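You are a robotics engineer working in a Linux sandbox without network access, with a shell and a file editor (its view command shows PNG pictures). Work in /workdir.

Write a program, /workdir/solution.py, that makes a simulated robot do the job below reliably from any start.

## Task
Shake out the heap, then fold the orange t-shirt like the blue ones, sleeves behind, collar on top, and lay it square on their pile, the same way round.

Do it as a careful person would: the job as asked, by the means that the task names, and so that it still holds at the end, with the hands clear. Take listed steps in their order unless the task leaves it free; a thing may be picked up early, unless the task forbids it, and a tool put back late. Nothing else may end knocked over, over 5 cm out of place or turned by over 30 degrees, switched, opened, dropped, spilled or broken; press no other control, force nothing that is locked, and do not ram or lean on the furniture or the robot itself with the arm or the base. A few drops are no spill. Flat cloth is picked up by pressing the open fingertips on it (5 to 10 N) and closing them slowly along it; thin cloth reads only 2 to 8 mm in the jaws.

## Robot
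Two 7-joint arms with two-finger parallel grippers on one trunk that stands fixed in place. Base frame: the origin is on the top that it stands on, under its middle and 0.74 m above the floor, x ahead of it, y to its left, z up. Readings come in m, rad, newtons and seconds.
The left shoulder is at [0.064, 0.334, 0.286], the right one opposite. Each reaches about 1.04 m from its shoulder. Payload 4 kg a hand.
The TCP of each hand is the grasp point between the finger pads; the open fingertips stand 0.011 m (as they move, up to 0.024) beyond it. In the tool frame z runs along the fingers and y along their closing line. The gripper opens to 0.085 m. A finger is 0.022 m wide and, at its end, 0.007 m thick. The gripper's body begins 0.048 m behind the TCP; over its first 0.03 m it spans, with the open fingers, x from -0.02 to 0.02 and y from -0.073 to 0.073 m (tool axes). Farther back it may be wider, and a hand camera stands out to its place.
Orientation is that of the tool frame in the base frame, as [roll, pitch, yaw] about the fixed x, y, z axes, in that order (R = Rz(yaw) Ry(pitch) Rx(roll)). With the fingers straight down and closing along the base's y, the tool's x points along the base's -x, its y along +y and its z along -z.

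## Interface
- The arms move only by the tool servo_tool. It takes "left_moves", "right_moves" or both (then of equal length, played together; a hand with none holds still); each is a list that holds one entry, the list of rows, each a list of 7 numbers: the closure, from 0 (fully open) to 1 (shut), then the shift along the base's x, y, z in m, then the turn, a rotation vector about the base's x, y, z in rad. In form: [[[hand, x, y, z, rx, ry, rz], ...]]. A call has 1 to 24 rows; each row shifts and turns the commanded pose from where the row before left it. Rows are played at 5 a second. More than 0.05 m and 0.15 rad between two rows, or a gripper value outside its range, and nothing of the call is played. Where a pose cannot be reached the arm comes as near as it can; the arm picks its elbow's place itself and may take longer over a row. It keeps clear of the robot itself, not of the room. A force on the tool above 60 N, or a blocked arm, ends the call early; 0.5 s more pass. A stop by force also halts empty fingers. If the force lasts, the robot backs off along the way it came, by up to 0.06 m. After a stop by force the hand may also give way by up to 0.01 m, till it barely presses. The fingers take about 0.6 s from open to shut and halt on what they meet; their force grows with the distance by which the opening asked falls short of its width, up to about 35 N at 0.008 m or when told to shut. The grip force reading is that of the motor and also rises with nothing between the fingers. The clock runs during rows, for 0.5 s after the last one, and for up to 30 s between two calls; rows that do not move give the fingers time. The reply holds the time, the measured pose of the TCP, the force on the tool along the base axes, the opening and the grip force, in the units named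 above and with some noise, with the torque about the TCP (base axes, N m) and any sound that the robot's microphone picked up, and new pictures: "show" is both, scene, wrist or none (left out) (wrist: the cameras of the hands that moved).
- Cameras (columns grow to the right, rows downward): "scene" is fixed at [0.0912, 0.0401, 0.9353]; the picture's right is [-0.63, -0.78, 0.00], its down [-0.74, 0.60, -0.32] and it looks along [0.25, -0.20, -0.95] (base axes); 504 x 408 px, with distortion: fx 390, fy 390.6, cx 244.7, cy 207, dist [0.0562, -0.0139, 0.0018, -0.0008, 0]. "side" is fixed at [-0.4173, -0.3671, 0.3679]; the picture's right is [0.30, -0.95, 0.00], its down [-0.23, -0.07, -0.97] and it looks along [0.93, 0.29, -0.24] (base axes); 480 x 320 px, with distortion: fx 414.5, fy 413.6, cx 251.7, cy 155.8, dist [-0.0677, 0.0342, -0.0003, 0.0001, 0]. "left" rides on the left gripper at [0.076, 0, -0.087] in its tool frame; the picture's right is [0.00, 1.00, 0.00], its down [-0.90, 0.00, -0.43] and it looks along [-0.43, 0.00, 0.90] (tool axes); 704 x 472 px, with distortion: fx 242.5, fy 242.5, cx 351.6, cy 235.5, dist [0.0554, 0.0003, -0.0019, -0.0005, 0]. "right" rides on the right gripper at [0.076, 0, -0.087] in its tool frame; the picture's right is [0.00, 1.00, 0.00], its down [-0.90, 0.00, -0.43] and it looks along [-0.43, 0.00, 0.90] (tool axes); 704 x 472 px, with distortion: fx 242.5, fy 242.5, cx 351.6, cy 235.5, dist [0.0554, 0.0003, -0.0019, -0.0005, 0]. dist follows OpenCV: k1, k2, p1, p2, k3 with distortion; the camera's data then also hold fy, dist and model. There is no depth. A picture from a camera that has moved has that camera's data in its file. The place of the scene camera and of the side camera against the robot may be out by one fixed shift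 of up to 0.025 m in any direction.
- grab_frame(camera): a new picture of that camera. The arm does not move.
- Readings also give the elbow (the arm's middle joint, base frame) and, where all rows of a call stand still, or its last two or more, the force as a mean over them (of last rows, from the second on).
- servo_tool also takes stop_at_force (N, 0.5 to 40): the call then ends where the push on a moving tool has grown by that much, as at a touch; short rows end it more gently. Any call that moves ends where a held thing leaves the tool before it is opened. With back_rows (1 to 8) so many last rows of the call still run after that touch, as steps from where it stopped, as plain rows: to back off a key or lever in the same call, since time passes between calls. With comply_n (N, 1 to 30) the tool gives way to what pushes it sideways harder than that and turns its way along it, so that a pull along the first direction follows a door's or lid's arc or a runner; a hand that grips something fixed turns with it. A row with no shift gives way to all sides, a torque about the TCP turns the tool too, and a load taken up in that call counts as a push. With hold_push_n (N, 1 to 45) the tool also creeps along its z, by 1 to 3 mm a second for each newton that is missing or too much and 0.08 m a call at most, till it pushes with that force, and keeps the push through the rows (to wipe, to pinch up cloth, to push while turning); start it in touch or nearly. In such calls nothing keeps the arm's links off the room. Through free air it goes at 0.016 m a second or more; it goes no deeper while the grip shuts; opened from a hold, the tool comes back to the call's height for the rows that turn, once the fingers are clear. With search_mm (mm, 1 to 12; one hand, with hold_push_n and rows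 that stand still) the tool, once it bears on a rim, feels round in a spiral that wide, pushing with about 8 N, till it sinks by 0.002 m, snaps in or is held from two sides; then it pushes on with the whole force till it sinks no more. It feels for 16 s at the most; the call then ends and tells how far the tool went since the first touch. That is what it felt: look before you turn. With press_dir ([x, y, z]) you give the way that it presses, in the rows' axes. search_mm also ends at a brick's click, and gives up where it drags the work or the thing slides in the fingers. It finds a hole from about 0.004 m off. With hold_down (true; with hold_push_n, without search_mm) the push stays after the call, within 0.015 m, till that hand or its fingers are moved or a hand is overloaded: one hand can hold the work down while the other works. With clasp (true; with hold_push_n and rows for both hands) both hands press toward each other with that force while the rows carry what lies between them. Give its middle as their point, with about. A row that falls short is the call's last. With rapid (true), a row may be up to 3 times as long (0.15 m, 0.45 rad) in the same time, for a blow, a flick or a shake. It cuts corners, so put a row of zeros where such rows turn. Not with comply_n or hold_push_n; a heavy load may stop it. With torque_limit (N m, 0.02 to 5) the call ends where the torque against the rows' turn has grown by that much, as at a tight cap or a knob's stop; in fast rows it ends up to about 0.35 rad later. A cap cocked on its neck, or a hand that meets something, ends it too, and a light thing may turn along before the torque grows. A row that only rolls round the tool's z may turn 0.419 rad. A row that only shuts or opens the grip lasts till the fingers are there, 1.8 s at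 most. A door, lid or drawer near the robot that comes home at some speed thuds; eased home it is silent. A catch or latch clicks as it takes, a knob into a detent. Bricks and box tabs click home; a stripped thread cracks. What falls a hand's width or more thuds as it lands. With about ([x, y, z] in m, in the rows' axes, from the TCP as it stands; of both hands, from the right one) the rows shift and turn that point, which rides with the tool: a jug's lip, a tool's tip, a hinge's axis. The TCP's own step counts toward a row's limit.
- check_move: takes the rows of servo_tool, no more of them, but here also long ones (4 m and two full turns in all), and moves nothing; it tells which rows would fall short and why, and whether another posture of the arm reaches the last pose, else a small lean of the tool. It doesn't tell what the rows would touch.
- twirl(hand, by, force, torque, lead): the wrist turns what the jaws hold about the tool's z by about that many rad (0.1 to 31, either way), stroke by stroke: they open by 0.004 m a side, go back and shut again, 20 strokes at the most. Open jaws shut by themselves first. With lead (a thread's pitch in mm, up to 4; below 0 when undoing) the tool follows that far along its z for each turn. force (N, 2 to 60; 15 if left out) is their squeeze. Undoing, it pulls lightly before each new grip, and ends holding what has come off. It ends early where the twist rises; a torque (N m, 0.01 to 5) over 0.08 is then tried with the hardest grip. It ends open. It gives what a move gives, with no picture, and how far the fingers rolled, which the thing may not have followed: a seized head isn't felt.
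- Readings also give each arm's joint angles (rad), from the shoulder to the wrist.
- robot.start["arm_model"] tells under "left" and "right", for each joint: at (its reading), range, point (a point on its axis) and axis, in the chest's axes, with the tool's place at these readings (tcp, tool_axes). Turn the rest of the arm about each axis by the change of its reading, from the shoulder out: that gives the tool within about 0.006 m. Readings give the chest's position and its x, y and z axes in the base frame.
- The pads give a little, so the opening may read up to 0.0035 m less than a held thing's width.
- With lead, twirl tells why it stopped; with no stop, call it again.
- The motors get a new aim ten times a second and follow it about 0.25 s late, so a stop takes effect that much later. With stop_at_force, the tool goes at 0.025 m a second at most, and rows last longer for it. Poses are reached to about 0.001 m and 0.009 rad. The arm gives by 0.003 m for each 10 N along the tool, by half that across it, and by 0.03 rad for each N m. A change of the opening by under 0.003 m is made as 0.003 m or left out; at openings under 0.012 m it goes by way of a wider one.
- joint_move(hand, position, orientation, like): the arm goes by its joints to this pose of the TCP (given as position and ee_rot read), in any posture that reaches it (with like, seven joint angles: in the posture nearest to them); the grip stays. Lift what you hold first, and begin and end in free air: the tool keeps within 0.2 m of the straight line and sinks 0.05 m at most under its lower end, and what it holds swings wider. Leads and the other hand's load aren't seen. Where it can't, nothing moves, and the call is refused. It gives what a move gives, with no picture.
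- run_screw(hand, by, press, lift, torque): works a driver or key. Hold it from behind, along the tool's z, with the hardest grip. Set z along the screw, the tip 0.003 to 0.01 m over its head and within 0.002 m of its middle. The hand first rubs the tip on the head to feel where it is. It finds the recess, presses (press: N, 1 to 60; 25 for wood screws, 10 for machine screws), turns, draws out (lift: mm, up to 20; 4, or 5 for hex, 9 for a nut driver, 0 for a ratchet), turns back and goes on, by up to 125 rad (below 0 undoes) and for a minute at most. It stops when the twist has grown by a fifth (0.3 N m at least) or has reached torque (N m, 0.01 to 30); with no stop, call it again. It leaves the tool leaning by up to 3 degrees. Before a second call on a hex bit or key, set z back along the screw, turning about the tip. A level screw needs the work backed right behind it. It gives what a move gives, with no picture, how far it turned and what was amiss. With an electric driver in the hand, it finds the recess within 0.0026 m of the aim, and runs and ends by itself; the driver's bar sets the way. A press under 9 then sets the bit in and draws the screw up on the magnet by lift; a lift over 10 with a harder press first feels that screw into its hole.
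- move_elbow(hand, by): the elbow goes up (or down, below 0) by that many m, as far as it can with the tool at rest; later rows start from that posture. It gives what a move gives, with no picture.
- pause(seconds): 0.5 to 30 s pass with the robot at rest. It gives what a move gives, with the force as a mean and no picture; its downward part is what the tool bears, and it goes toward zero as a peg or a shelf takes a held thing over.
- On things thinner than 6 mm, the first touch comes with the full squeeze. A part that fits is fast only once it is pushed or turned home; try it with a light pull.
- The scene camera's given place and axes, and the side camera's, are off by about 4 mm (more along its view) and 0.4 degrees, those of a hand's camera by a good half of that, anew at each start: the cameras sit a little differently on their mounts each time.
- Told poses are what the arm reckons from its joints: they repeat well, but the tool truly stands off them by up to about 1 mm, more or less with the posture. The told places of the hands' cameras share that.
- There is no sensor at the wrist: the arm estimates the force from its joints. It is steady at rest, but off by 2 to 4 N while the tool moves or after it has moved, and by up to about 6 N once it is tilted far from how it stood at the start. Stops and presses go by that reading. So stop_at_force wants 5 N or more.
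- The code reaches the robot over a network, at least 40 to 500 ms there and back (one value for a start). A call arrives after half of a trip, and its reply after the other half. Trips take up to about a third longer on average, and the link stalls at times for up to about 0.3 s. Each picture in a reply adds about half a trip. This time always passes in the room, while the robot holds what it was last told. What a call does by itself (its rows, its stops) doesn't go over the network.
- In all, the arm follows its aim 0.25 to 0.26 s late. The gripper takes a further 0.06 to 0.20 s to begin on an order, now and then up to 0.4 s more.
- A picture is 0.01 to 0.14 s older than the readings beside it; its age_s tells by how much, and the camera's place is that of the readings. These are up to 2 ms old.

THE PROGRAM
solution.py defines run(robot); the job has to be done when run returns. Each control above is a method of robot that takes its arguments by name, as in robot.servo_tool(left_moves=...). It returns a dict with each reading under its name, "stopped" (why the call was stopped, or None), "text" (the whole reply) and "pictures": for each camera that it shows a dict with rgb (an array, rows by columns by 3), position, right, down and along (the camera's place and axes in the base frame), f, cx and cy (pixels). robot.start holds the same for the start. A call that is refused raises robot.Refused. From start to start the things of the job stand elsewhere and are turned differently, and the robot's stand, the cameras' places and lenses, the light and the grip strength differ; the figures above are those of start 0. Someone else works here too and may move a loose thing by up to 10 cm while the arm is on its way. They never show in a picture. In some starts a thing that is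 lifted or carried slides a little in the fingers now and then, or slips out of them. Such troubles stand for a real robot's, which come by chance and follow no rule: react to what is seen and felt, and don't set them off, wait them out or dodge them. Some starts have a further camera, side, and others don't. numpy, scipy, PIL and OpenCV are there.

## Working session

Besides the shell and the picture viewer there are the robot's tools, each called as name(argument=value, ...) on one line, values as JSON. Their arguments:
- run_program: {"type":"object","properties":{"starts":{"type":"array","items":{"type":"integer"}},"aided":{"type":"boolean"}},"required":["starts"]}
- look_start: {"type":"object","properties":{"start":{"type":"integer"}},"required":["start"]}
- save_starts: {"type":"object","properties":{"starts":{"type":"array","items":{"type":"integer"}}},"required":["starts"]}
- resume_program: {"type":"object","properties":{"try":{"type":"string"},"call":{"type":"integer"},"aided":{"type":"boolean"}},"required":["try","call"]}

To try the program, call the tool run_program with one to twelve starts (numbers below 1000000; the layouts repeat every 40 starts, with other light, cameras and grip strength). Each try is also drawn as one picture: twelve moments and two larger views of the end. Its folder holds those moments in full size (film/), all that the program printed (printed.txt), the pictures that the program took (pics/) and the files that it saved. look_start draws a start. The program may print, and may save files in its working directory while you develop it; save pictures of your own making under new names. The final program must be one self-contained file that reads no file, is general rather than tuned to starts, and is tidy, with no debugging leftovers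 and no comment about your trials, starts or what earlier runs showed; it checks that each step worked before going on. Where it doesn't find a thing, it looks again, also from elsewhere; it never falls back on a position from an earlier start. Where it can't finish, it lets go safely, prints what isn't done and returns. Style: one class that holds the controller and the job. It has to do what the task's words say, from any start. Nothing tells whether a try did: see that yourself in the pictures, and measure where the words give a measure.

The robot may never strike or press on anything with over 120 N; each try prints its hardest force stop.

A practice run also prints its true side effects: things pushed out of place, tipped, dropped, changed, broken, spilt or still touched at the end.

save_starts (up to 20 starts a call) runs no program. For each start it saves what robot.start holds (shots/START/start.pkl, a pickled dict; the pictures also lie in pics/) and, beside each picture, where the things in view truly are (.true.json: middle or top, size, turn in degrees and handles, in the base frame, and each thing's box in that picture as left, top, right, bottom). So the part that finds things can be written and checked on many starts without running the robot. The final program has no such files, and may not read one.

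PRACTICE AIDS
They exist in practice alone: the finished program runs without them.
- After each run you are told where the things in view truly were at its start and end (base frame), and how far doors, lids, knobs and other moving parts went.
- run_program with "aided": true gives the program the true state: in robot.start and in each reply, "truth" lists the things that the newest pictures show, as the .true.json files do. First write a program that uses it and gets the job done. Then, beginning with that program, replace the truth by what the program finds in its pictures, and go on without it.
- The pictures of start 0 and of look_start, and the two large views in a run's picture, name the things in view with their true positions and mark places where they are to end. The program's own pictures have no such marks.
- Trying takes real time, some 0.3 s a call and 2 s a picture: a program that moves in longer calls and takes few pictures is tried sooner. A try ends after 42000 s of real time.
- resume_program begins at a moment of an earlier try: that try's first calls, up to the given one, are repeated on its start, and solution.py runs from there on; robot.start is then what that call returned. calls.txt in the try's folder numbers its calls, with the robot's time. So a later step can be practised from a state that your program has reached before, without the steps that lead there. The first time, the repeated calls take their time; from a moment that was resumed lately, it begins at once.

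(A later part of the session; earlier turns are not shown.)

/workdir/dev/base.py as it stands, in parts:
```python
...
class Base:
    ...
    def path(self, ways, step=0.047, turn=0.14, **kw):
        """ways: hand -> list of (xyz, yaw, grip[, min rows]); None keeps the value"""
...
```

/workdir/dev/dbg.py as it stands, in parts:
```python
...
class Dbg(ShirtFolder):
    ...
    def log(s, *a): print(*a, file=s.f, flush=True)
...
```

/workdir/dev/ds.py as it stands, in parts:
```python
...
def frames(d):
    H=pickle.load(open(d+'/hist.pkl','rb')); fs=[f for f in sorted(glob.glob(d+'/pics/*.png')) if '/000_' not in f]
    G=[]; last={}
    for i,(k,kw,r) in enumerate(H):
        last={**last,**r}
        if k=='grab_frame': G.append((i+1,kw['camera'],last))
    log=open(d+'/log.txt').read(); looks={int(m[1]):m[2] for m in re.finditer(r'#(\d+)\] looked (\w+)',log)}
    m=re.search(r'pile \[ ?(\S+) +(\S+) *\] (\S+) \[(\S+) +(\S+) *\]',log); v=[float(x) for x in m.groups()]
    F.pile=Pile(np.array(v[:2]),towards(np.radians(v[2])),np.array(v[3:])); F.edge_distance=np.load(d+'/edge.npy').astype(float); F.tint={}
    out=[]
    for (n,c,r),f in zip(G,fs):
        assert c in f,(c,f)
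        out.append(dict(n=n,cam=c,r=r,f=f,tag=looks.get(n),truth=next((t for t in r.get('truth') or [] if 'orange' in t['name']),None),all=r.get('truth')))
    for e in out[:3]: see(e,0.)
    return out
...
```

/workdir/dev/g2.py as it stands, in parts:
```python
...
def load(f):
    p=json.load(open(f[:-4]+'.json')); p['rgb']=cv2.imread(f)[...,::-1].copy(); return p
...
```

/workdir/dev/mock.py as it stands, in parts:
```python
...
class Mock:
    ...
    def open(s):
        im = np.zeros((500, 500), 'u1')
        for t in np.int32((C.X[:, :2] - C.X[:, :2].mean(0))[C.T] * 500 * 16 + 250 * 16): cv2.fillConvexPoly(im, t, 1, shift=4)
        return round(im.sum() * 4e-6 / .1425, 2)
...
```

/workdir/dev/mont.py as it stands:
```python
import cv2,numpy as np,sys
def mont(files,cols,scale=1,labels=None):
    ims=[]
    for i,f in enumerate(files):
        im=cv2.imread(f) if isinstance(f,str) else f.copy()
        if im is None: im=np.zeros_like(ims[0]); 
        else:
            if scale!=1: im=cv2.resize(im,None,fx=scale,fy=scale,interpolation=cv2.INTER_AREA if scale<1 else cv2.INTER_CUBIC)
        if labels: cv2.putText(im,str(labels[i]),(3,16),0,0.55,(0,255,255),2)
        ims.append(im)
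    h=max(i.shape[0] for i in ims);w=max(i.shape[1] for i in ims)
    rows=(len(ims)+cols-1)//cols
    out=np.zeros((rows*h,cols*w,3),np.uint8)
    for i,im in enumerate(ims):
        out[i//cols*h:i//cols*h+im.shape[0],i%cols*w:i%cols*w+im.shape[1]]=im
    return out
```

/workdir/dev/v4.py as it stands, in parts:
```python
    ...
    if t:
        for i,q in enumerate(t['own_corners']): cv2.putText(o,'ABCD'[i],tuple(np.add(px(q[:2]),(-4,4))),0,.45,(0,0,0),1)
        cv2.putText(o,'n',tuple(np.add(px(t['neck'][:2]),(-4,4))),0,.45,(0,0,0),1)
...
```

View /workdir/runs/010_start17/film.png

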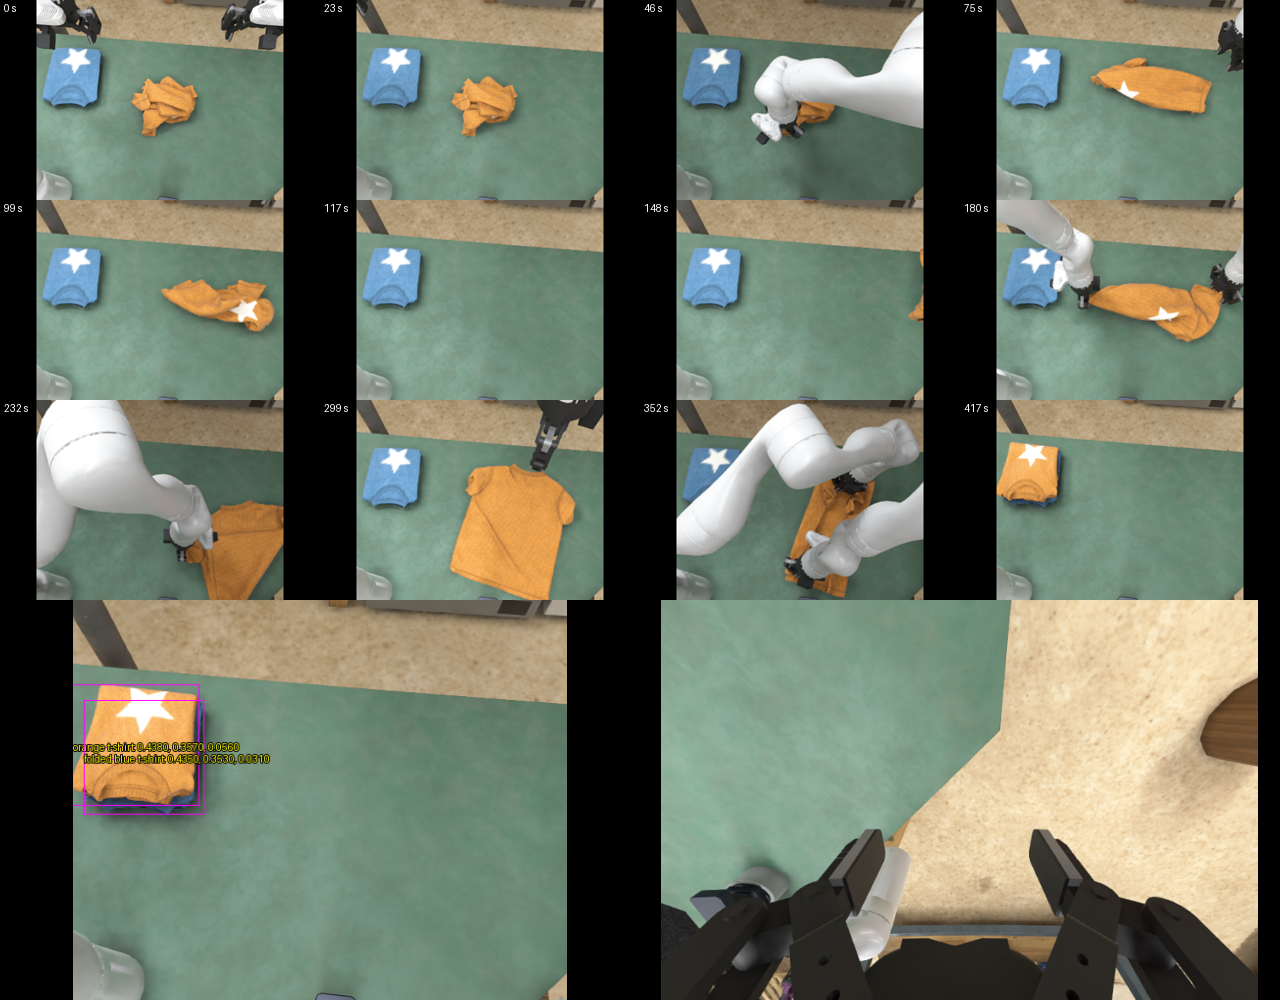

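```bash
cd /workdir; cat dev/sh2.py | head -30; python3 dev/sh2.py 010 'm(0[89]|1.)' a 17 0.75 4; cat > dev/h7.py <<'E'
import sys,glob,pickle,re,numpy as np
np.set_printoptions(linewidth=250,suppress=True)
for d in sorted(glob.glob(f'/workdir/runs/{sys.argv[1]}_start*')):
    H=pickle.load(open(d+'/hist.pkl','rb')); last={}
    for i,(k,kw,r) in enumerate(H):
        if k=='move_elbow' and r:
            h=kw['hand']; f=lambda x,n=2:np.round(x,n).tolist()
            print(d.split('start')[1],i+1,h[0],f(last[h+'_joint angles'],1),f(last[h+'_elbow']),'->',f(r[h+'_joint angles'],1),f(r[h+'_elbow']),'dTCP',round(np.linalg.norm(np.subtract(r[h+'_position'],last[h+'_position'])),3),'dt',round(r['t']-last['t'],1),'OOR' if 'out of reach' in r['text'] else '')
        if 'left_elbow' in r: last=r
E
python3 dev/h7.py 010 | head -90; python3 - <<'E'
import pickle
H=pickle.load(open('/workdir/runs/010_start17/hist.pkl','rb'))
for k,kw,r in H:
    if k=='move_elbow': print(r['text'][:900]); print()
E
```

```text
"""sh2.py run regex out starts scale cols: all pictures of tries, cropped round the shirt"""
import sys,glob,re; sys.path.insert(0,'/workdir/dev')
from mont import *
run,pat,out=sys.argv[1:4]; S=sys.argv[4].split(',') if sys.argv[4]!='all' else sorted([d.split('start')[1] for d in glob.glob(f'/workdir/runs/{run}_start*')],key=int)
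sc=float(sys.argv[5]); cols=int(sys.argv[6]); wrap=len(sys.argv)>7; N=290; tiles=[]
for s in S:
    r=[]
    for f in sorted(glob.glob(f'/workdir/runs/{run}_start{s}/m*.png'),key=lambda f:int(re.search(r'/m(\d+)',f)[1])):
        if not re.search(pat,f.split('/')[-1]): continue
        im=cv2.imread(f); a=im.astype(int); m=((a[...,2]>1.7*a[...,0])&(a[...,2]>110)).astype('u1'); m=cv2.morphologyEx(m,cv2.MORPH_OPEN,np.ones((5,5)))
        n,l,st,c=cv2.connectedComponentsWithStats(m); k=1+np.argmax(st[1:,4]) if n>1 else 0; x,y=st[k,:2]+st[k,2:4]//2
        im=cv2.copyMakeBorder(im,N,N,N,N,0)[y+N//2:y+N//2+N,x+N//2:x+N//2+N].copy()
        cv2.putText(im,s+' '+f.split('/')[-1][1:-4],(3,20),0,.7,(0,255,255),2); r.append(im)
    tiles+=r if wrap else r+[np.zeros((N,N,3),'u1')]*(-len(r)%cols)
cv2.imwrite(f'/workdir/v/{out}.png',mont(tiles,cols,sc))
1 58 l [0.9, -0.3, -0.5, 1.7, -0.1, 1.6, -1.3] [-0.0, 0.43, 0.69] -> [0.9, -0.3, -0.5, 1.8, -0.1, 1.6, -1.3] [-0.0, 0.43, 0.69] dTCP 0.001 dt 1.0 OOR
1 147 l [-0.5, 0.4, -0.5, 2.1, 0.0, 0.6, 2.4] [0.21, 0.41, 0.67] -> [-0.2, 0.4, -0.1, 2.1, -0.2, 0.6, 2.7] [0.21, 0.36, 0.68] dTCP 0.0 dt 1.8 OOR
1 149 r [1.3, 0.7, -0.6, 1.3, 0.4, 1.2, -1.7] [0.14, -0.06, 0.6] -> [1.5, 0.7, -0.3, 1.3, 0.2, 1.2, -1.5] [0.09, -0.07, 0.62] dTCP 0.0 dt 1.7 OOR
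1 167 l [0.1, -0.4, -0.5, 2.0, -0.2, 1.7, -1.7] [-0.11, 0.36, 0.67] -> [0.2, -0.4, -0.5, 2.0, -0.2, 1.7, -1.8] [-0.1, 0.38, 0.67] dTCP 0.001 dt 1.3 OOR
1 170 l [0.5, 0.3, -0.7, 2.4, 0.1, 1.0, -2.5] [0.18, 0.27, 0.68] -> [0.7, 0.3, -0.5, 2.4, 0.1, 1.0, -2.4] [0.16, 0.26, 0.69] dTCP 0.001 dt 1.6 OOR
1 172 r [1.5, 0.2, 1.0, 2.3, -0.1, 1.2, 1.4] [0.08, -0.24, 0.7] -> [1.2, 0.2, 0.7, 2.3, -0.1, 1.2, 1.2] [0.09, -0.26, 0.7] dTCP 0.0 dt 1.9 OOR
1 225 l [0.3, 0.7, -0.7, 0.9, 0.4, 1.7, 2.0] [0.31, 0.26, 0.61] -> [0.4, 0.6, -0.4, 0.9, 0.2, 1.7, 2.2] [0.28, 0.23, 0.63] dTCP 0.001 dt 1.9 OOR
1 228 r [-0.8, -0.4, -1.6, 2.3, -0.6, 1.1, -0.2] [-0.06, -0.23, 0.68] -> [-1.3, -0.1, -2.3, 2.3, -0.4, 0.9, -0.5] [0.03, -0.28, 0.7] dTCP 0.001 dt 2.4 OOR
10 42 r [1.6, -0.3, 1.7, 1.0, 0.3, 1.8, -1.3] [0.08, -0.46, 0.69] -> [2.0, -0.2, 2.6, 1.0, -0.1, 1.8, -1.0] [0.11, -0.38, 0.7] dTCP 0.0 dt 2.6 OOR
10 47 r [3.1, -1.3, 1.6, 1.8, 1.3, 1.7, -2.1] [0.46, -0.35, 0.41] -> [3.1, -1.3, 1.6, 1.8, 1.3, 1.7, -2.1] [0.46, -0.35, 0.41] dTCP 0.0 dt 1.1 OOR
14 61 r [0.3, 0.5, 0.6, 2.0, -0.6, 1.1, -0.1] [0.26, -0.27, 0.65] -> [0.2, 0.5, 0.4, 1.9, -0.5, 1.0, -0.2] [0.26, -0.29, 0.66] dTCP 0.0 dt 1.4 OOR
14 75 l [0.2, -0.3, -1.0, 1.8, -0.3, 1.5, -1.0] [-0.08, 0.37, 0.68] -> [0.6, -0.2, -0.8, 1.8, -0.2, 1.5, -1.3] [-0.01, 0.39, 0.7] dTCP 0.0 dt 1.7 OOR
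14 110 l [0.3, -0.3, -0.9, 1.8, -0.2, 1.5, -0.9] [-0.06, 0.38, 0.68] -> [0.9, -0.2, -0.6, 1.8, -0.1, 1.4, -1.2] [0.01, 0.4, 0.7] dTCP 0.0 dt 2.2 OOR
14 113 r [0.3, 0.7, -0.5, 1.4, 0.3, 1.2, 2.0] [0.31, -0.25, 0.61] -> [0.4, 0.7, -0.4, 1.4, 0.3, 1.1, 2.1] [0.3, -0.24, 0.62] dTCP 0.001 dt 1.4 OOR
14 131 r [0.4, 0.5, 0.6, 1.9, -0.6, 1.0, -1.2] [0.25, -0.26, 0.65] -> [0.3, 0.5, 0.4, 1.9, -0.5, 0.9, -1.3] [0.25, -0.29, 0.66] dTCP 0.001 dt 1.4 OOR
14 156 r [-0.5, -0.6, -1.1, 1.8, -0.5, 1.8, -0.4] [-0.16, -0.22, 0.63] -> [0.0, -0.1, -1.2, 1.8, -0.2, 1.6, -1.1] [-0.0, -0.34, 0.7] dTCP 0.0 dt 2.3 OOR
14 159 l [0.4, 0.7, -0.5, 1.3, 0.4, 1.2, 1.7] [0.32, 0.22, 0.6] -> [0.7, 0.7, -0.1, 1.3, 0.1, 1.2, 2.0] [0.27, 0.17, 0.61] dTCP 0.0 dt 1.9 OOR
14 161 r [0.0, -0.2, -1.3, 2.2, -0.2, 1.1, -1.1] [-0.04, -0.34, 0.69] -> [0.1, -0.2, -1.3, 2.2, -0.2, 1.0, -1.2] [-0.01, -0.35, 0.7] dTCP 0.001 dt 1.3 OOR
14 163 r [0.2, -0.3, -1.0, 2.0, -0.2, 1.3, -1.0] [-0.05, -0.36, 0.69] -> [0.4, -0.2, -1.0, 2.0, -0.2, 1.2, -1.1] [-0.03, -0.37, 0.7] dTCP 0.0 dt 1.3 OOR
14 165 r [0.4, -0.3, -0.9, 1.9, -0.2, 1.4, -1.1] [-0.04, -0.38, 0.69] -> [0.6, -0.2, -0.8, 1.9, -0.2, 1.4, -1.2] [-0.01, -0.39, 0.7] dTCP 0.0 dt 1.5 OOR
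14 167 r [0.6, -0.2, -0.7, 1.8, -0.2, 1.6, -1.2] [-0.02, -0.39, 0.69] -> [1.1, -0.2, -0.4, 1.8, -0.1, 1.5, -1.3] [0.03, -0.4, 0.7] dTCP 0.0 dt 2.0 OOR
14 182 l [1.1, -0.3, 0.3, 1.3, 0.1, 1.9, -1.7] [0.01, 0.44, 0.69] -> [1.1, -0.3, 0.3, 1.3, 0.1, 1.9, -1.7] [0.01, 0.44, 0.69] dTCP 0.001 dt 1.0 OOR
14 184 l [1.1, -0.3, 0.3, 1.3, 0.1, 1.9, -1.7] [0.01, 0.44, 0.69] -> [1.1, -0.3, 0.3, 1.3, 0.1, 1.9, -1.7] [0.01, 0.44, 0.69] dTCP 0.0 dt 1.0 OOR
15 27 l [0.1, 0.4, 0.7, 2.2, -0.5, 1.0, -0.3] [0.22, 0.31, 0.67] -> [-0.0, 0.4, 0.4, 2.2, -0.4, 0.9, -0.4] [0.21, 0.34, 0.68] dTCP 0.0 dt 1.7 OOR
15 77 r [1.4, 0.4, -0.6, 1.2, 0.2, 1.5, -2.6] [0.1, -0.16, 0.67] -> [1.4, 0.4, -0.4, 1.2, 0.2, 1.5, -2.5] [0.09, -0.17, 0.67] dTCP 0.001 dt 1.6 OOR
15 99 r [0.7, 0.5, 0.5, 1.9, -0.6, 0.8, -1.7] [0.22, -0.21, 0.65] -> [0.6, 0.5, 0.3, 1.9, -0.4, 0.8, -1.8] [0.23, -0.23, 0.66] dTCP 0.001 dt 1.8 OOR
15 137 l [0.1, 0.4, 0.5, 2.1, -0.5, 1.0, -0.3] [0.24, 0.31, 0.67] -> [-0.0, 0.4, 0.3, 2.1, -0.4, 1.0, -0.4] [0.23, 0.34, 0.67] dTCP 0.0 dt 1.7 OOR
17 89 l [1.4, 0.7, -0.4, 1.5, 0.3, 1.1, -2.6] [0.11, 0.06, 0.6] -> [1.4, 0.7, -0.4, 1.5, 0.3, 1.1, -2.6] [0.1, 0.06, 0.61] dTCP 0.0 dt 1.2 OOR
17 91 l [1.4, 0.6, -0.4, 1.4, 0.3, 1.2, -2.6] [0.1, 0.08, 0.63] -> [1.6, 0.6, -0.2, 1.4, 0.1, 1.2, -2.5] [0.07, 0.09, 0.63] dTCP 0.0 dt 1.3 OOR
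19 186 l [1.2, 0.5, -1.0, 1.2, 0.4, 1.6, -1.6] [0.15, 0.14, 0.65] -> [1.5, 0.4, -0.3, 1.2, 0.1, 1.5, -1.3] [0.07, 0.17, 0.67] dTCP 0.0 dt 2.2 OOR
25 30 r [-0.4, 0.6, 0.8, 1.8, -0.6, 1.2, -1.6] [0.29, -0.43, 0.62] -> [-0.6, 0.6, 0.5, 1.8, -0.5, 1.1, -1.8] [0.25, -0.46, 0.64] dTCP 0.0 dt 1.7 OOR
25 32 r [-0.5, 0.5, 0.5, 1.7, -0.4, 1.3, -1.9] [0.23, -0.44, 0.66] -> [-0.7, 0.5, 0.2, 1.7, -0.3, 1.2, -2.0] [0.2, -0.46, 0.66] dTCP 0.0 dt 1.6 OOR
25 69 r [-0.4, 0.5, 0.6, 2.0, -0.5, 1.0, -0.2] [0.23, -0.41, 0.66] -> [-0.5, 0.4, 0.4, 2.0, -0.4, 1.0, -0.3] [0.21, -0.43, 0.67] dTCP 0.001 dt 1.5 OOR
25 104 r [0.4, 0.6, -0.7, 0.8, 0.4, 1.8, 2.0] [0.29, -0.25, 0.63] -> [0.6, 0.6, -0.1, 0.8, 0.0, 1.7, 2.2] [0.25, -0.21, 0.64] dTCP 0.0 dt 2.2 OOR
25 126 r [-0.4, 0.7, 0.9, 1.8, -0.6, 1.3, -1.6] [0.31, -0.44, 0.61] -> [-0.7, 0.6, 0.4, 1.8, -0.4, 1.1, -1.9] [0.22, -0.49, 0.64] dTCP 0.0 dt 2.1 OOR
25 165 r [-0.4, 0.5, 0.9, 2.0, -0.6, 1.1, 0.0] [0.26, -0.43, 0.64] -> [-0.9, 0.4, 0.1, 2.0, -0.2, 1.0, -0.4] [0.16, -0.48, 0.67] dTCP 0.001 dt 2.5 OOR
32 144 l [0.9, 0.4, -0.4, 2.0, -0.2, 0.7, -0.8] [0.17, 0.19, 0.67] -> [1.1, 0.4, -0.2, 2.0, -0.3, 0.7, -0.6] [0.14, 0.18, 0.67] dTCP 0.0 dt 1.7 OOR
34 85 r [0.2, -0.4, -0.3, 2.0, -0.2, 1.6, -1.9] [-0.09, -0.36, 0.68] -> [0.2, -0.4, -0.3, 2.0, -0.2, 1.6, -1.9] [-0.09, -0.36, 0.68] dTCP 0.001 dt 0.9 OOR
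34 144 l [0.8, -0.3, -0.4, 1.8, -0.1, 1.6, -1.0] [-0.03, 0.43, 0.68] -> [0.8, -0.3, -0.4, 1.8, -0.1, 1.6, -1.0] [-0.03, 0.43, 0.68] dTCP 0.0 dt 0.9 OOR
34 167 r [1.4, 0.8, 0.5, 1.3, -0.2, 1.3, 0.8] [0.12, -0.03, 0.57] -> [1.3, 0.8, 0.4, 1.3, -0.1, 1.3, 0.8] [0.14, -0.03, 0.57] dTCP 0.001 dt 1.3 OOR
36 138 r [2.0, -0.5, 1.6, 1.5, 0.5, 1.6, 1.7] [0.15, -0.52, 0.65] -> [2.6, -0.2, 2.9, 1.5, 0.1, 1.4, 2.2] [0.14, -0.35, 0.7] dTCP 0.0 dt 3.4 OOR
36 141 r [2.4, -0.5, 2.5, 2.0, 0.4, 0.8, 1.8] [0.21, -0.45, 0.66] -> [2.5, -0.5, 2.6, 2.0, 0.3, 0.8, 1.9] [0.22, -0.43, 0.66] dTCP 0.001 dt 1.6 OOR
36 143 r [2.4, -0.4, 2.5, 1.9, 0.3, 1.0, 2.0] [0.18, -0.42, 0.68] -> [2.6, -0.3, 2.8, 1.9, 0.1, 1.0, 2.1] [0.19, -0.38, 0.68] dTCP 0.001 dt 1.8 OOR
36 167 r [-0.5, 0.5, -0.6, 2.1, -0.0, 0.8, -0.5] [0.22, -0.42, 0.67] -> [-0.4, 0.4, -0.5, 2.1, -0.1, 0.8, -0.4] [0.22, -0.4, 0.67] dTCP 0.001 dt 1.5 OOR
4 104 l [1.4, 0.5, -0.6, 1.1, 0.3, 1.7, -1.3] [0.1, 0.14, 0.66] -> [1.5, 0.5, -0.4, 1.1, 0.2, 1.7, -1.2] [0.08, 0.14, 0.66] dTCP 0.001 dt 1.6 OOR
4 107 l [1.5, 0.6, -0.3, 1.6, 0.2, 1.0, -1.3] [0.08, 0.08, 0.63] -> [1.6, 0.6, -0.2, 1.6, 0.1, 0.9, -1.2] [0.06, 0.09, 0.63] dTCP 0.0 dt 1.7 OOR
4 126 r [1.1, 0.5, -1.0, 0.6, 0.7, 1.9, -2.6] [0.15, -0.15, 0.66] -> [1.4, 0.4, -0.3, 0.6, 0.3, 1.9, -2.4] [0.1, -0.17, 0.67] dTCP 0.0 dt 2.6 OOR
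9 61 r [1.1, 0.4, -0.6, 2.2, 0.2, 0.9, -2.6] [0.13, -0.19, 0.67] -> [1.3, 0.4, -0.5, 2.2, 0.1, 0.9, -2.5] [0.11, -0.19, 0.68] dTCP 0.0 dt 1.4 OOR
9 77 r [0.0, -0.3, -0.8, 1.8, -0.2, 1.8, -0.6] [-0.07, -0.34, 0.69] -> [0.2, -0.2, -0.7, 1.8, -0.2, 1.7, -0.7] [-0.04, -0.36, 0.69] dTCP 0.001 dt 1.4 OOR
9 165 l [0.2, 0.5, 0.7, 2.0, -0.5, 1.1, -1.6] [0.26, 0.29, 0.66] -> [0.1, 0.5, 0.6, 2.0, -0.5, 1.0, -1.6] [0.25, 0.31, 0.66] dTCP 0.0 dt 1.3 OOR
9 167 l [0.2, 0.4, 0.6, 1.9, -0.4, 1.2, -1.7] [0.21, 0.31, 0.68] -> [-0.1, 0.3, 0.3, 1.9, -0.3, 1.1, -1.9] [0.2, 0.34, 0.68] dTCP 0.001 dt 1.7 OOR
t: 196.2
left_position: [0.0263, -0.1536, 0.1322]
left_ee_rot: [-3.084, -0.107, 0.702]
left_force: [-1.0, 0.2, 3.4]
left_moment: [-0.07, -0.09, -0.17]
left_grip_width: 0.036
left_finger_force: 0.0
left_joint angles: [1.447, 0.703, -0.363, 1.489, 0.284, 1.121, -2.588]
left_elbow: [0.099, 0.0621, 0.608]
left hand out of reach, approached as far as the arm can: row 1
right_position: [0.3914, -0.4334, 0.1323]
right_ee_rot: [-2.942, -0.08, -0.663]
right_force: [0.0, -0.1, -1.4]
right_moment: [0.07, -0.15, -0.08]
right_grip_width: 0.0355
right_finger_force: 0.1
right_joint angles: [-0.717, 0.312, -0.311, 2.211, -0.164, 0.511, -0.089]
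right_elbow: [0.1519, -0.418, 0.687]
chest position: [-0.0001, -0.0001, 0.2859]
chest axes: [[1.0, 0.0, 0.0], [0.0, 1.0, 0.0], [0.0, 0.0, 1.0]]

t: 198.7
left_position: [0.0263, -0.1535, 0.1823]
left_ee_rot: [-3.084, -0.107, 0.701]
left_force: [-0.4, -2.3, 2.0]
left_moment: [0.36, 0.12, -0.21]
left_grip_width: 0.0499
left_finger_force: 0.1
left_joint angles: [1.55, 0.618, -0.185, 1.428, 0.145, 1.227, -2.47]
left_elbow: [0.071, 0.0871, 0.629]
left hand out of reach, approached as far as the arm can: row 1
right_position: [0.3916, -0.4333, 0.1825]
right_ee_rot: [-2.943, -0.08, -0.663]
right_force: [-0.9, -1.8, 0.5]
right_moment: [0.16, -0.2, 0.04]
right_grip_width: 0.0497
right_finger_force: 0.0
right_joint angles: [-0.731, 0.201, -0.309, 2.131, -0.176, 0.703, -0.094]
right_elbow: [0.117, -0.389, 0.699]
chest position: [-0.0001, -0.0001, 0.2859]
chest axes: [[1.0, 0.0, 0.0], [0.0, 1.0, 0.0], [0.0, 0.0, 1.0]]
```

View /workdir/v/a.png

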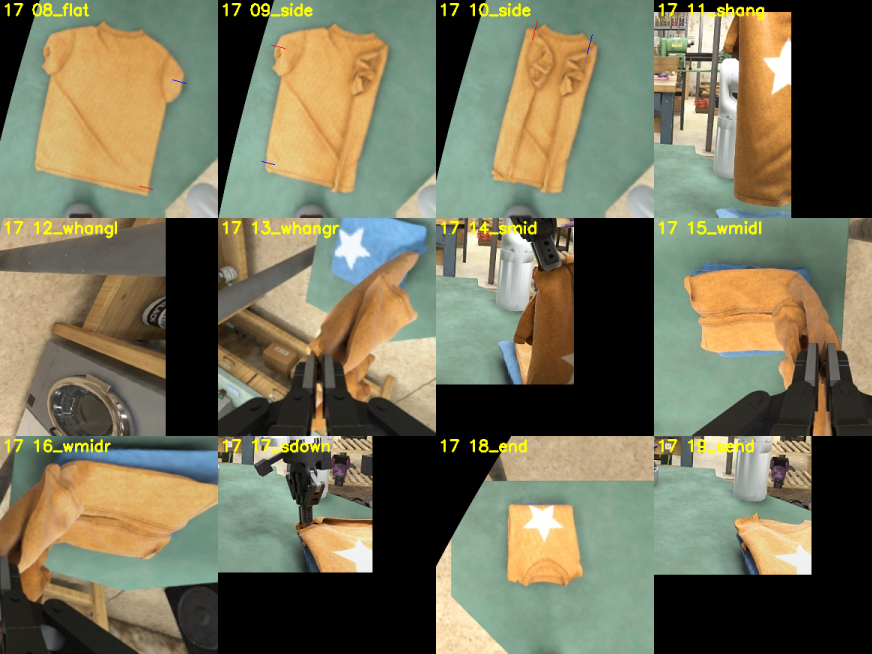

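```bash
cd /workdir; python3 dev/sh2.py 010 'heap|rope|diam|sleeves|flat|again' a 32,34,17,25,1,4 0.55 12;  python3 dev/sh2.py 010 'heap|rope|diam|sleeves|flat|again' b 9,14,19,36,15,10 0.55 12; for s in 32 34 10 17 25 1 4 9 14 19 36 15; do echo -n "$s: "; grep -E "diameter|LAY" runs/010_start$s/log.txt | sed -E 's/.*diameter //; s/ +LAY (\w+).*/\1/' | tr '\n' ' '; echo; done
```

```text
32: 0.24 rope 0.406 rope 0.421 rope 0.416 rope 0.481 diam 0.511 sleeves 0.512 flat 0.46 rope 0.468 rope 0.429 rope 
34: 0.241 rope 0.421 rope 0.388 rope 0.469 rope 0.505 diam 0.522 rope 0.477 diam 0.508 sleeves 0.472 rope 0.463 rope 0.448 rope 0.456 rope 
10: 0.244 rope 0.401 rope 
17: 0.243 rope 0.422 rope 0.381 rope 0.411 rope 0.485 diam 0.515 sleeves 0.511 flat 
25: 0.241 rope 0.377 rope 0.435 rope 0.479 diam 0.507 sleeves 0.429 rope 0.43 rope 0.363 rope 0.454 rope 0.506 diam 0.505 rope 
1: 0.263 rope 0.45 rope 0.488 diam 0.504 rope 0.468 rope 0.447 rope 0.456 rope 0.478 diam 0.503 diam 0.499 rope 0.45 rope 0.492 diam 
4: 0.24 rope 0.401 rope 0.443 rope 0.412 rope 0.496 diam 0.502 sleeves 0.464 rope 0.473 rope 0.393 rope 
9: 0.261 rope 0.452 rope 0.492 diam 0.514 sleeves 0.469 rope 0.48 diam 0.507 rope 0.411 rope 0.385 rope 0.406 rope 0.412 rope 
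14: 0.243 rope 0.387 rope 0.46 rope 0.505 diam 0.492 rope 0.503 diam 0.475 rope 0.493 diam 0.483 rope 
19: 0.244 rope 0.44 rope 0.414 rope 0.425 rope 0.4 rope 0.452 rope 0.474 diam 0.485 rope 0.471 rope 0.464 rope 0.487 diam 
36: 0.242 rope 0.37 rope 0.446 rope 0.448 rope 0.49 diam 0.498 rope 0.472 rope 0.488 diam 0.404 rope 0.403 rope 
15: 0.245 rope 0.421 rope 0.466 rope 0.496 diam 0.377 rope 0.46 rope 0.469 rope 0.426 rope 0.455 rope 
```

View /workdir/v/a.png

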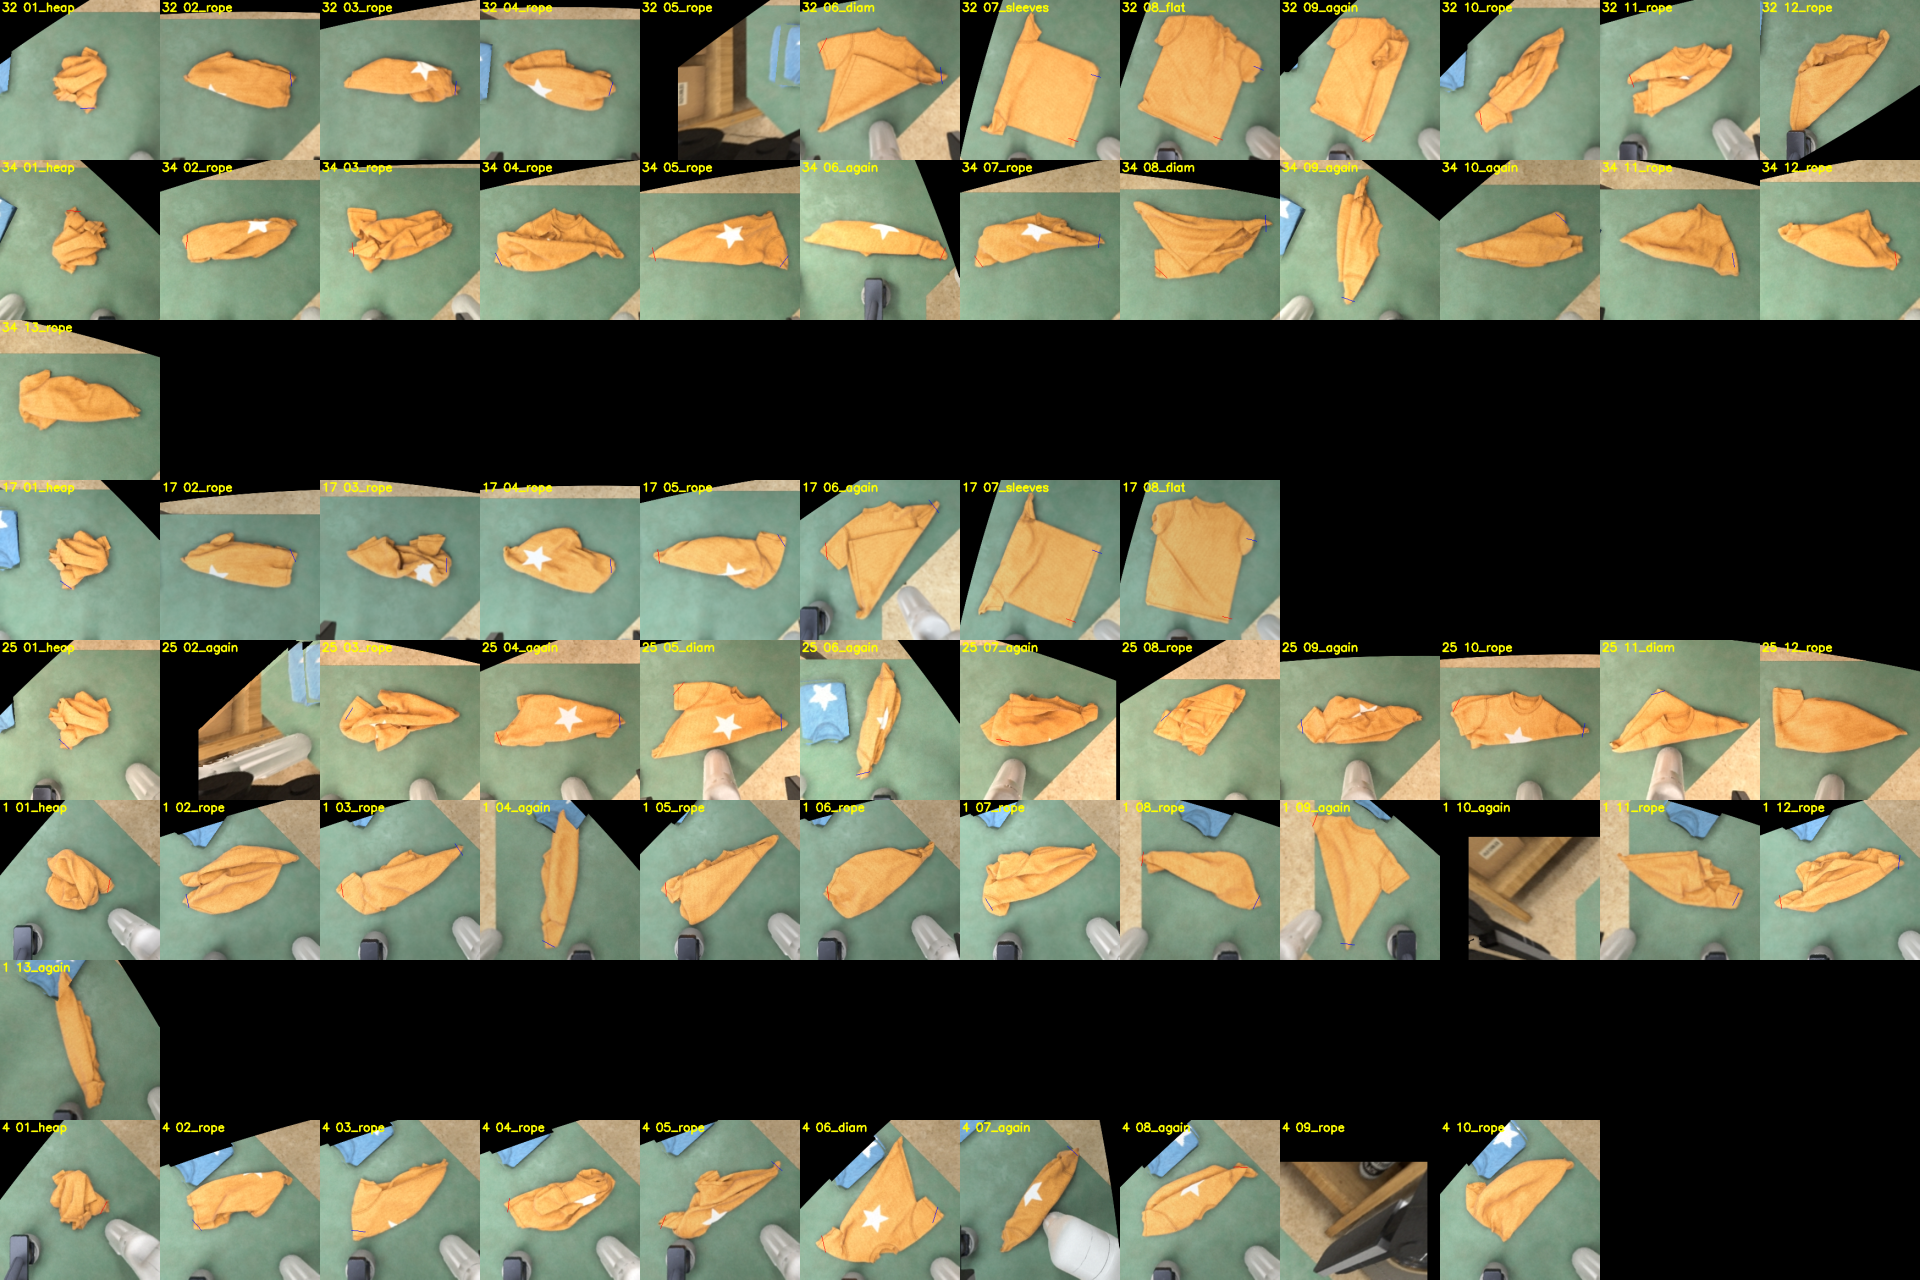

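View /workdir/v/b.png

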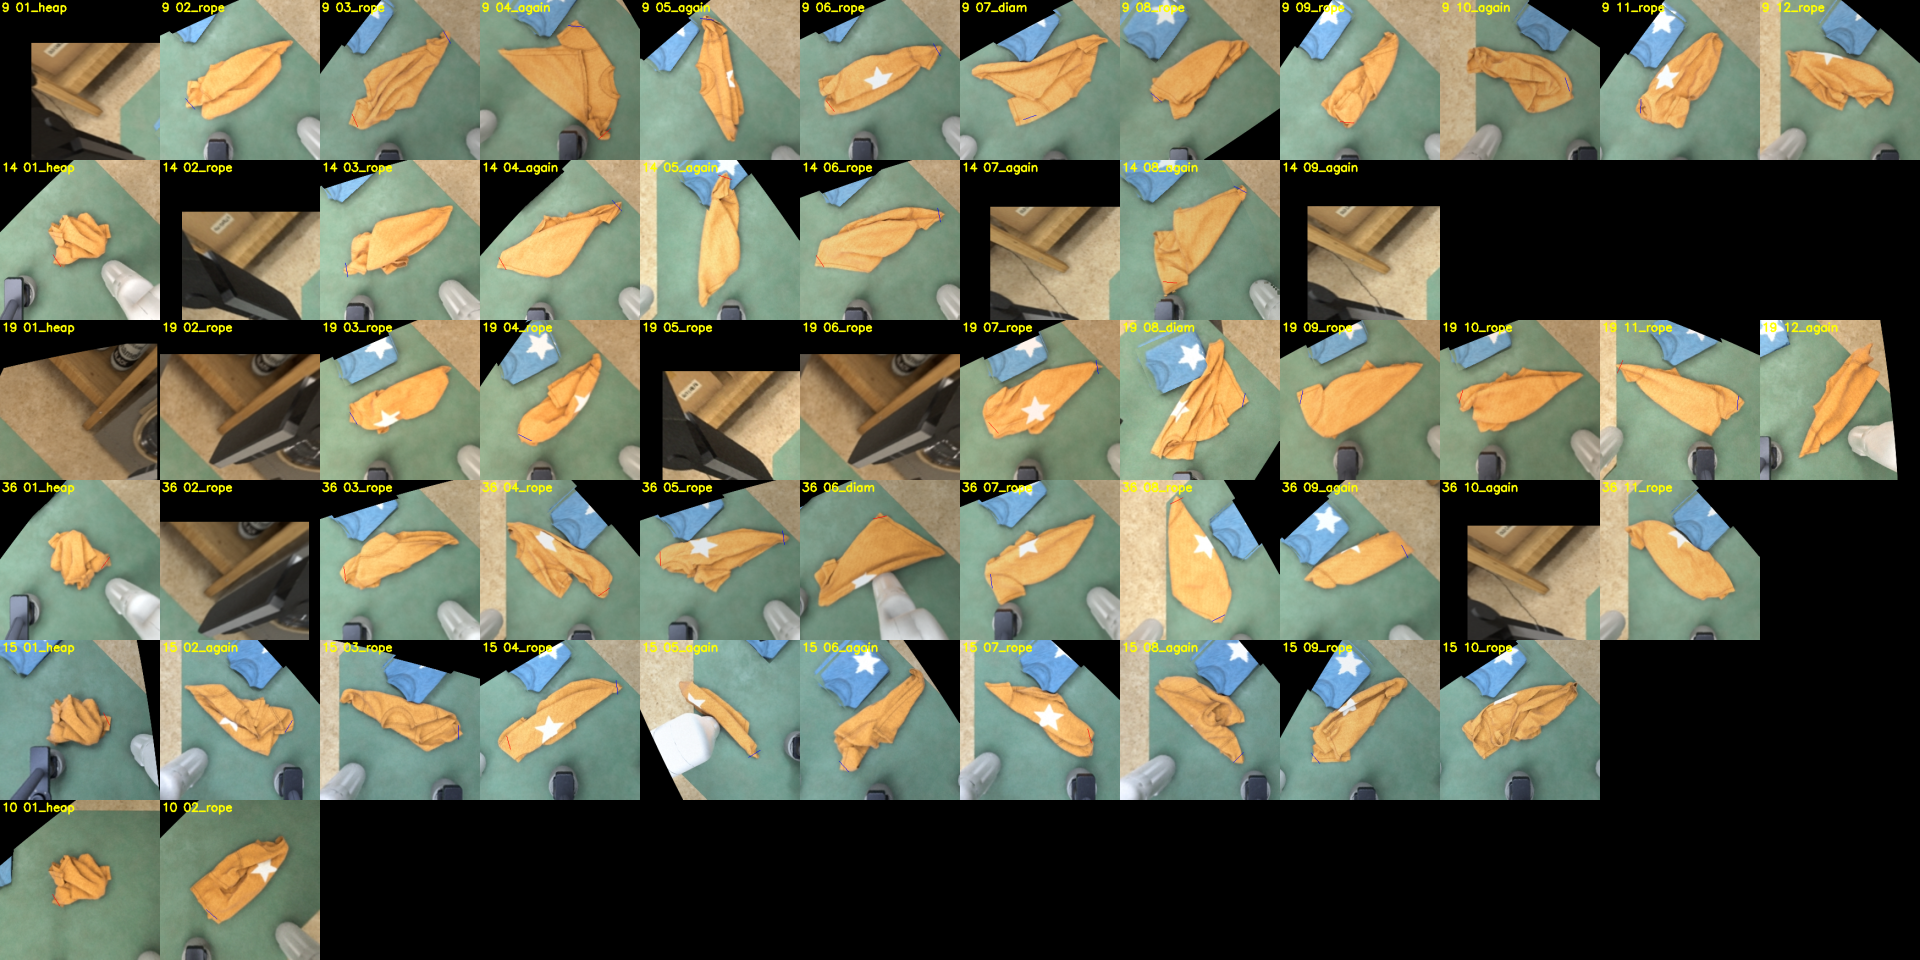

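```bash
cd /workdir; python3 - <<'E'
s=open('dev/sh2.py').read()
s=s.replace("m=cv2.morphologyEx(m,cv2.MORPH_OPEN,np.ones((5,5)))","m=cv2.morphologyEx(m,cv2.MORPH_OPEN,np.ones((5,5)))\n        if im.shape[:2]==(500,700): m=m*(np.load(f'/workdir/runs/{run}_start{s}/edge.npy')[::-1,::-1]>0).astype('u1')")
open('dev/sh2.py','w').write(s)
E
cat > dev/r1.py <<'E'
"""rope pictures, zoomed, with true corners and the pinch that followed"""
import sys,glob,re,ast; sys.path.insert(0,'/workdir/dev')
from mont import *
run=sys.argv[1]; T=[]; cols=int(sys.argv[3])
def px(p): i=(np.asarray(p[:2])-(-.2,-.7))/.002; return np.array([699-i[1],499-i[0]])
for s in sys.argv[2].split(','):
    d=f'/workdir/runs/{run}_start{s}'; log=open(d+'/log.txt').read()
    tr=[ast.literal_eval(m) for m in re.findall(r"truth (\{.*\})",log)]
    fs=[f for f in sorted(glob.glob(d+'/m*.png')) if re.search('heap|rope|diam|sleeves|flat|again|_side|swap|back|\d_end',f.split('/')[-1])]
    row=[]
    for f,t in list(zip(fs,tr))[int(sys.argv[4]) if len(sys.argv)>4 else 0:][:cols]:
        im=cv2.imread(f); P=np.array([px(p) for p in t['own_corners']+[t['neck']]])
        a=im.astype(int); m=((a[...,2]>1.7*a[...,0])&(a[...,2]>110)&(np.load(d+'/edge.npy')[::-1,::-1]>0)).astype('u1'); m=cv2.morphologyEx(m,cv2.MORPH_OPEN,np.ones((5,5)))
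        n,l,st,c=cv2.connectedComponentsWithStats(m); k=1+np.argmax(st[1:,4]); c=st[k,:2]+st[k,2:4]//2; N=130
        o=cv2.copyMakeBorder(im,N,N,N,N,0)[c[1]:c[1]+2*N,c[0]:c[0]+2*N]; o=cv2.resize(o,None,fx=1.2,fy=1.2,interpolation=cv2.INTER_CUBIC)
        for p,nm in zip(P,'ABCDn'):
            q=np.int32((p-c+N)*1.2); cv2.circle(o,q.tolist(),2,(0,0,0),-1); cv2.putText(o,nm,(q+(3,-3)).tolist(),0,.5,(255,255,255),1)
        cv2.putText(o,s+' '+f.split('/')[-1][1:-4],(3,16),0,.55,(0,255,255),2); row.append(o)
    T+=row+[row[0]*0]*(cols-len(row))
cv2.imwrite('/workdir/v/a.png',mont(T,cols,1))
E
python3 dev/r1.py 010 32,17,4,19,36 6 1
```

```text
/workdir/dev/r1.py:9: SyntaxWarning: invalid escape sequence '\d'
  fs=[f for f in sorted(glob.glob(d+'/m*.png')) if re.search('heap|rope|diam|sleeves|flat|again|_side|swap|back|\d_end',f.split('/')[-1])]
```

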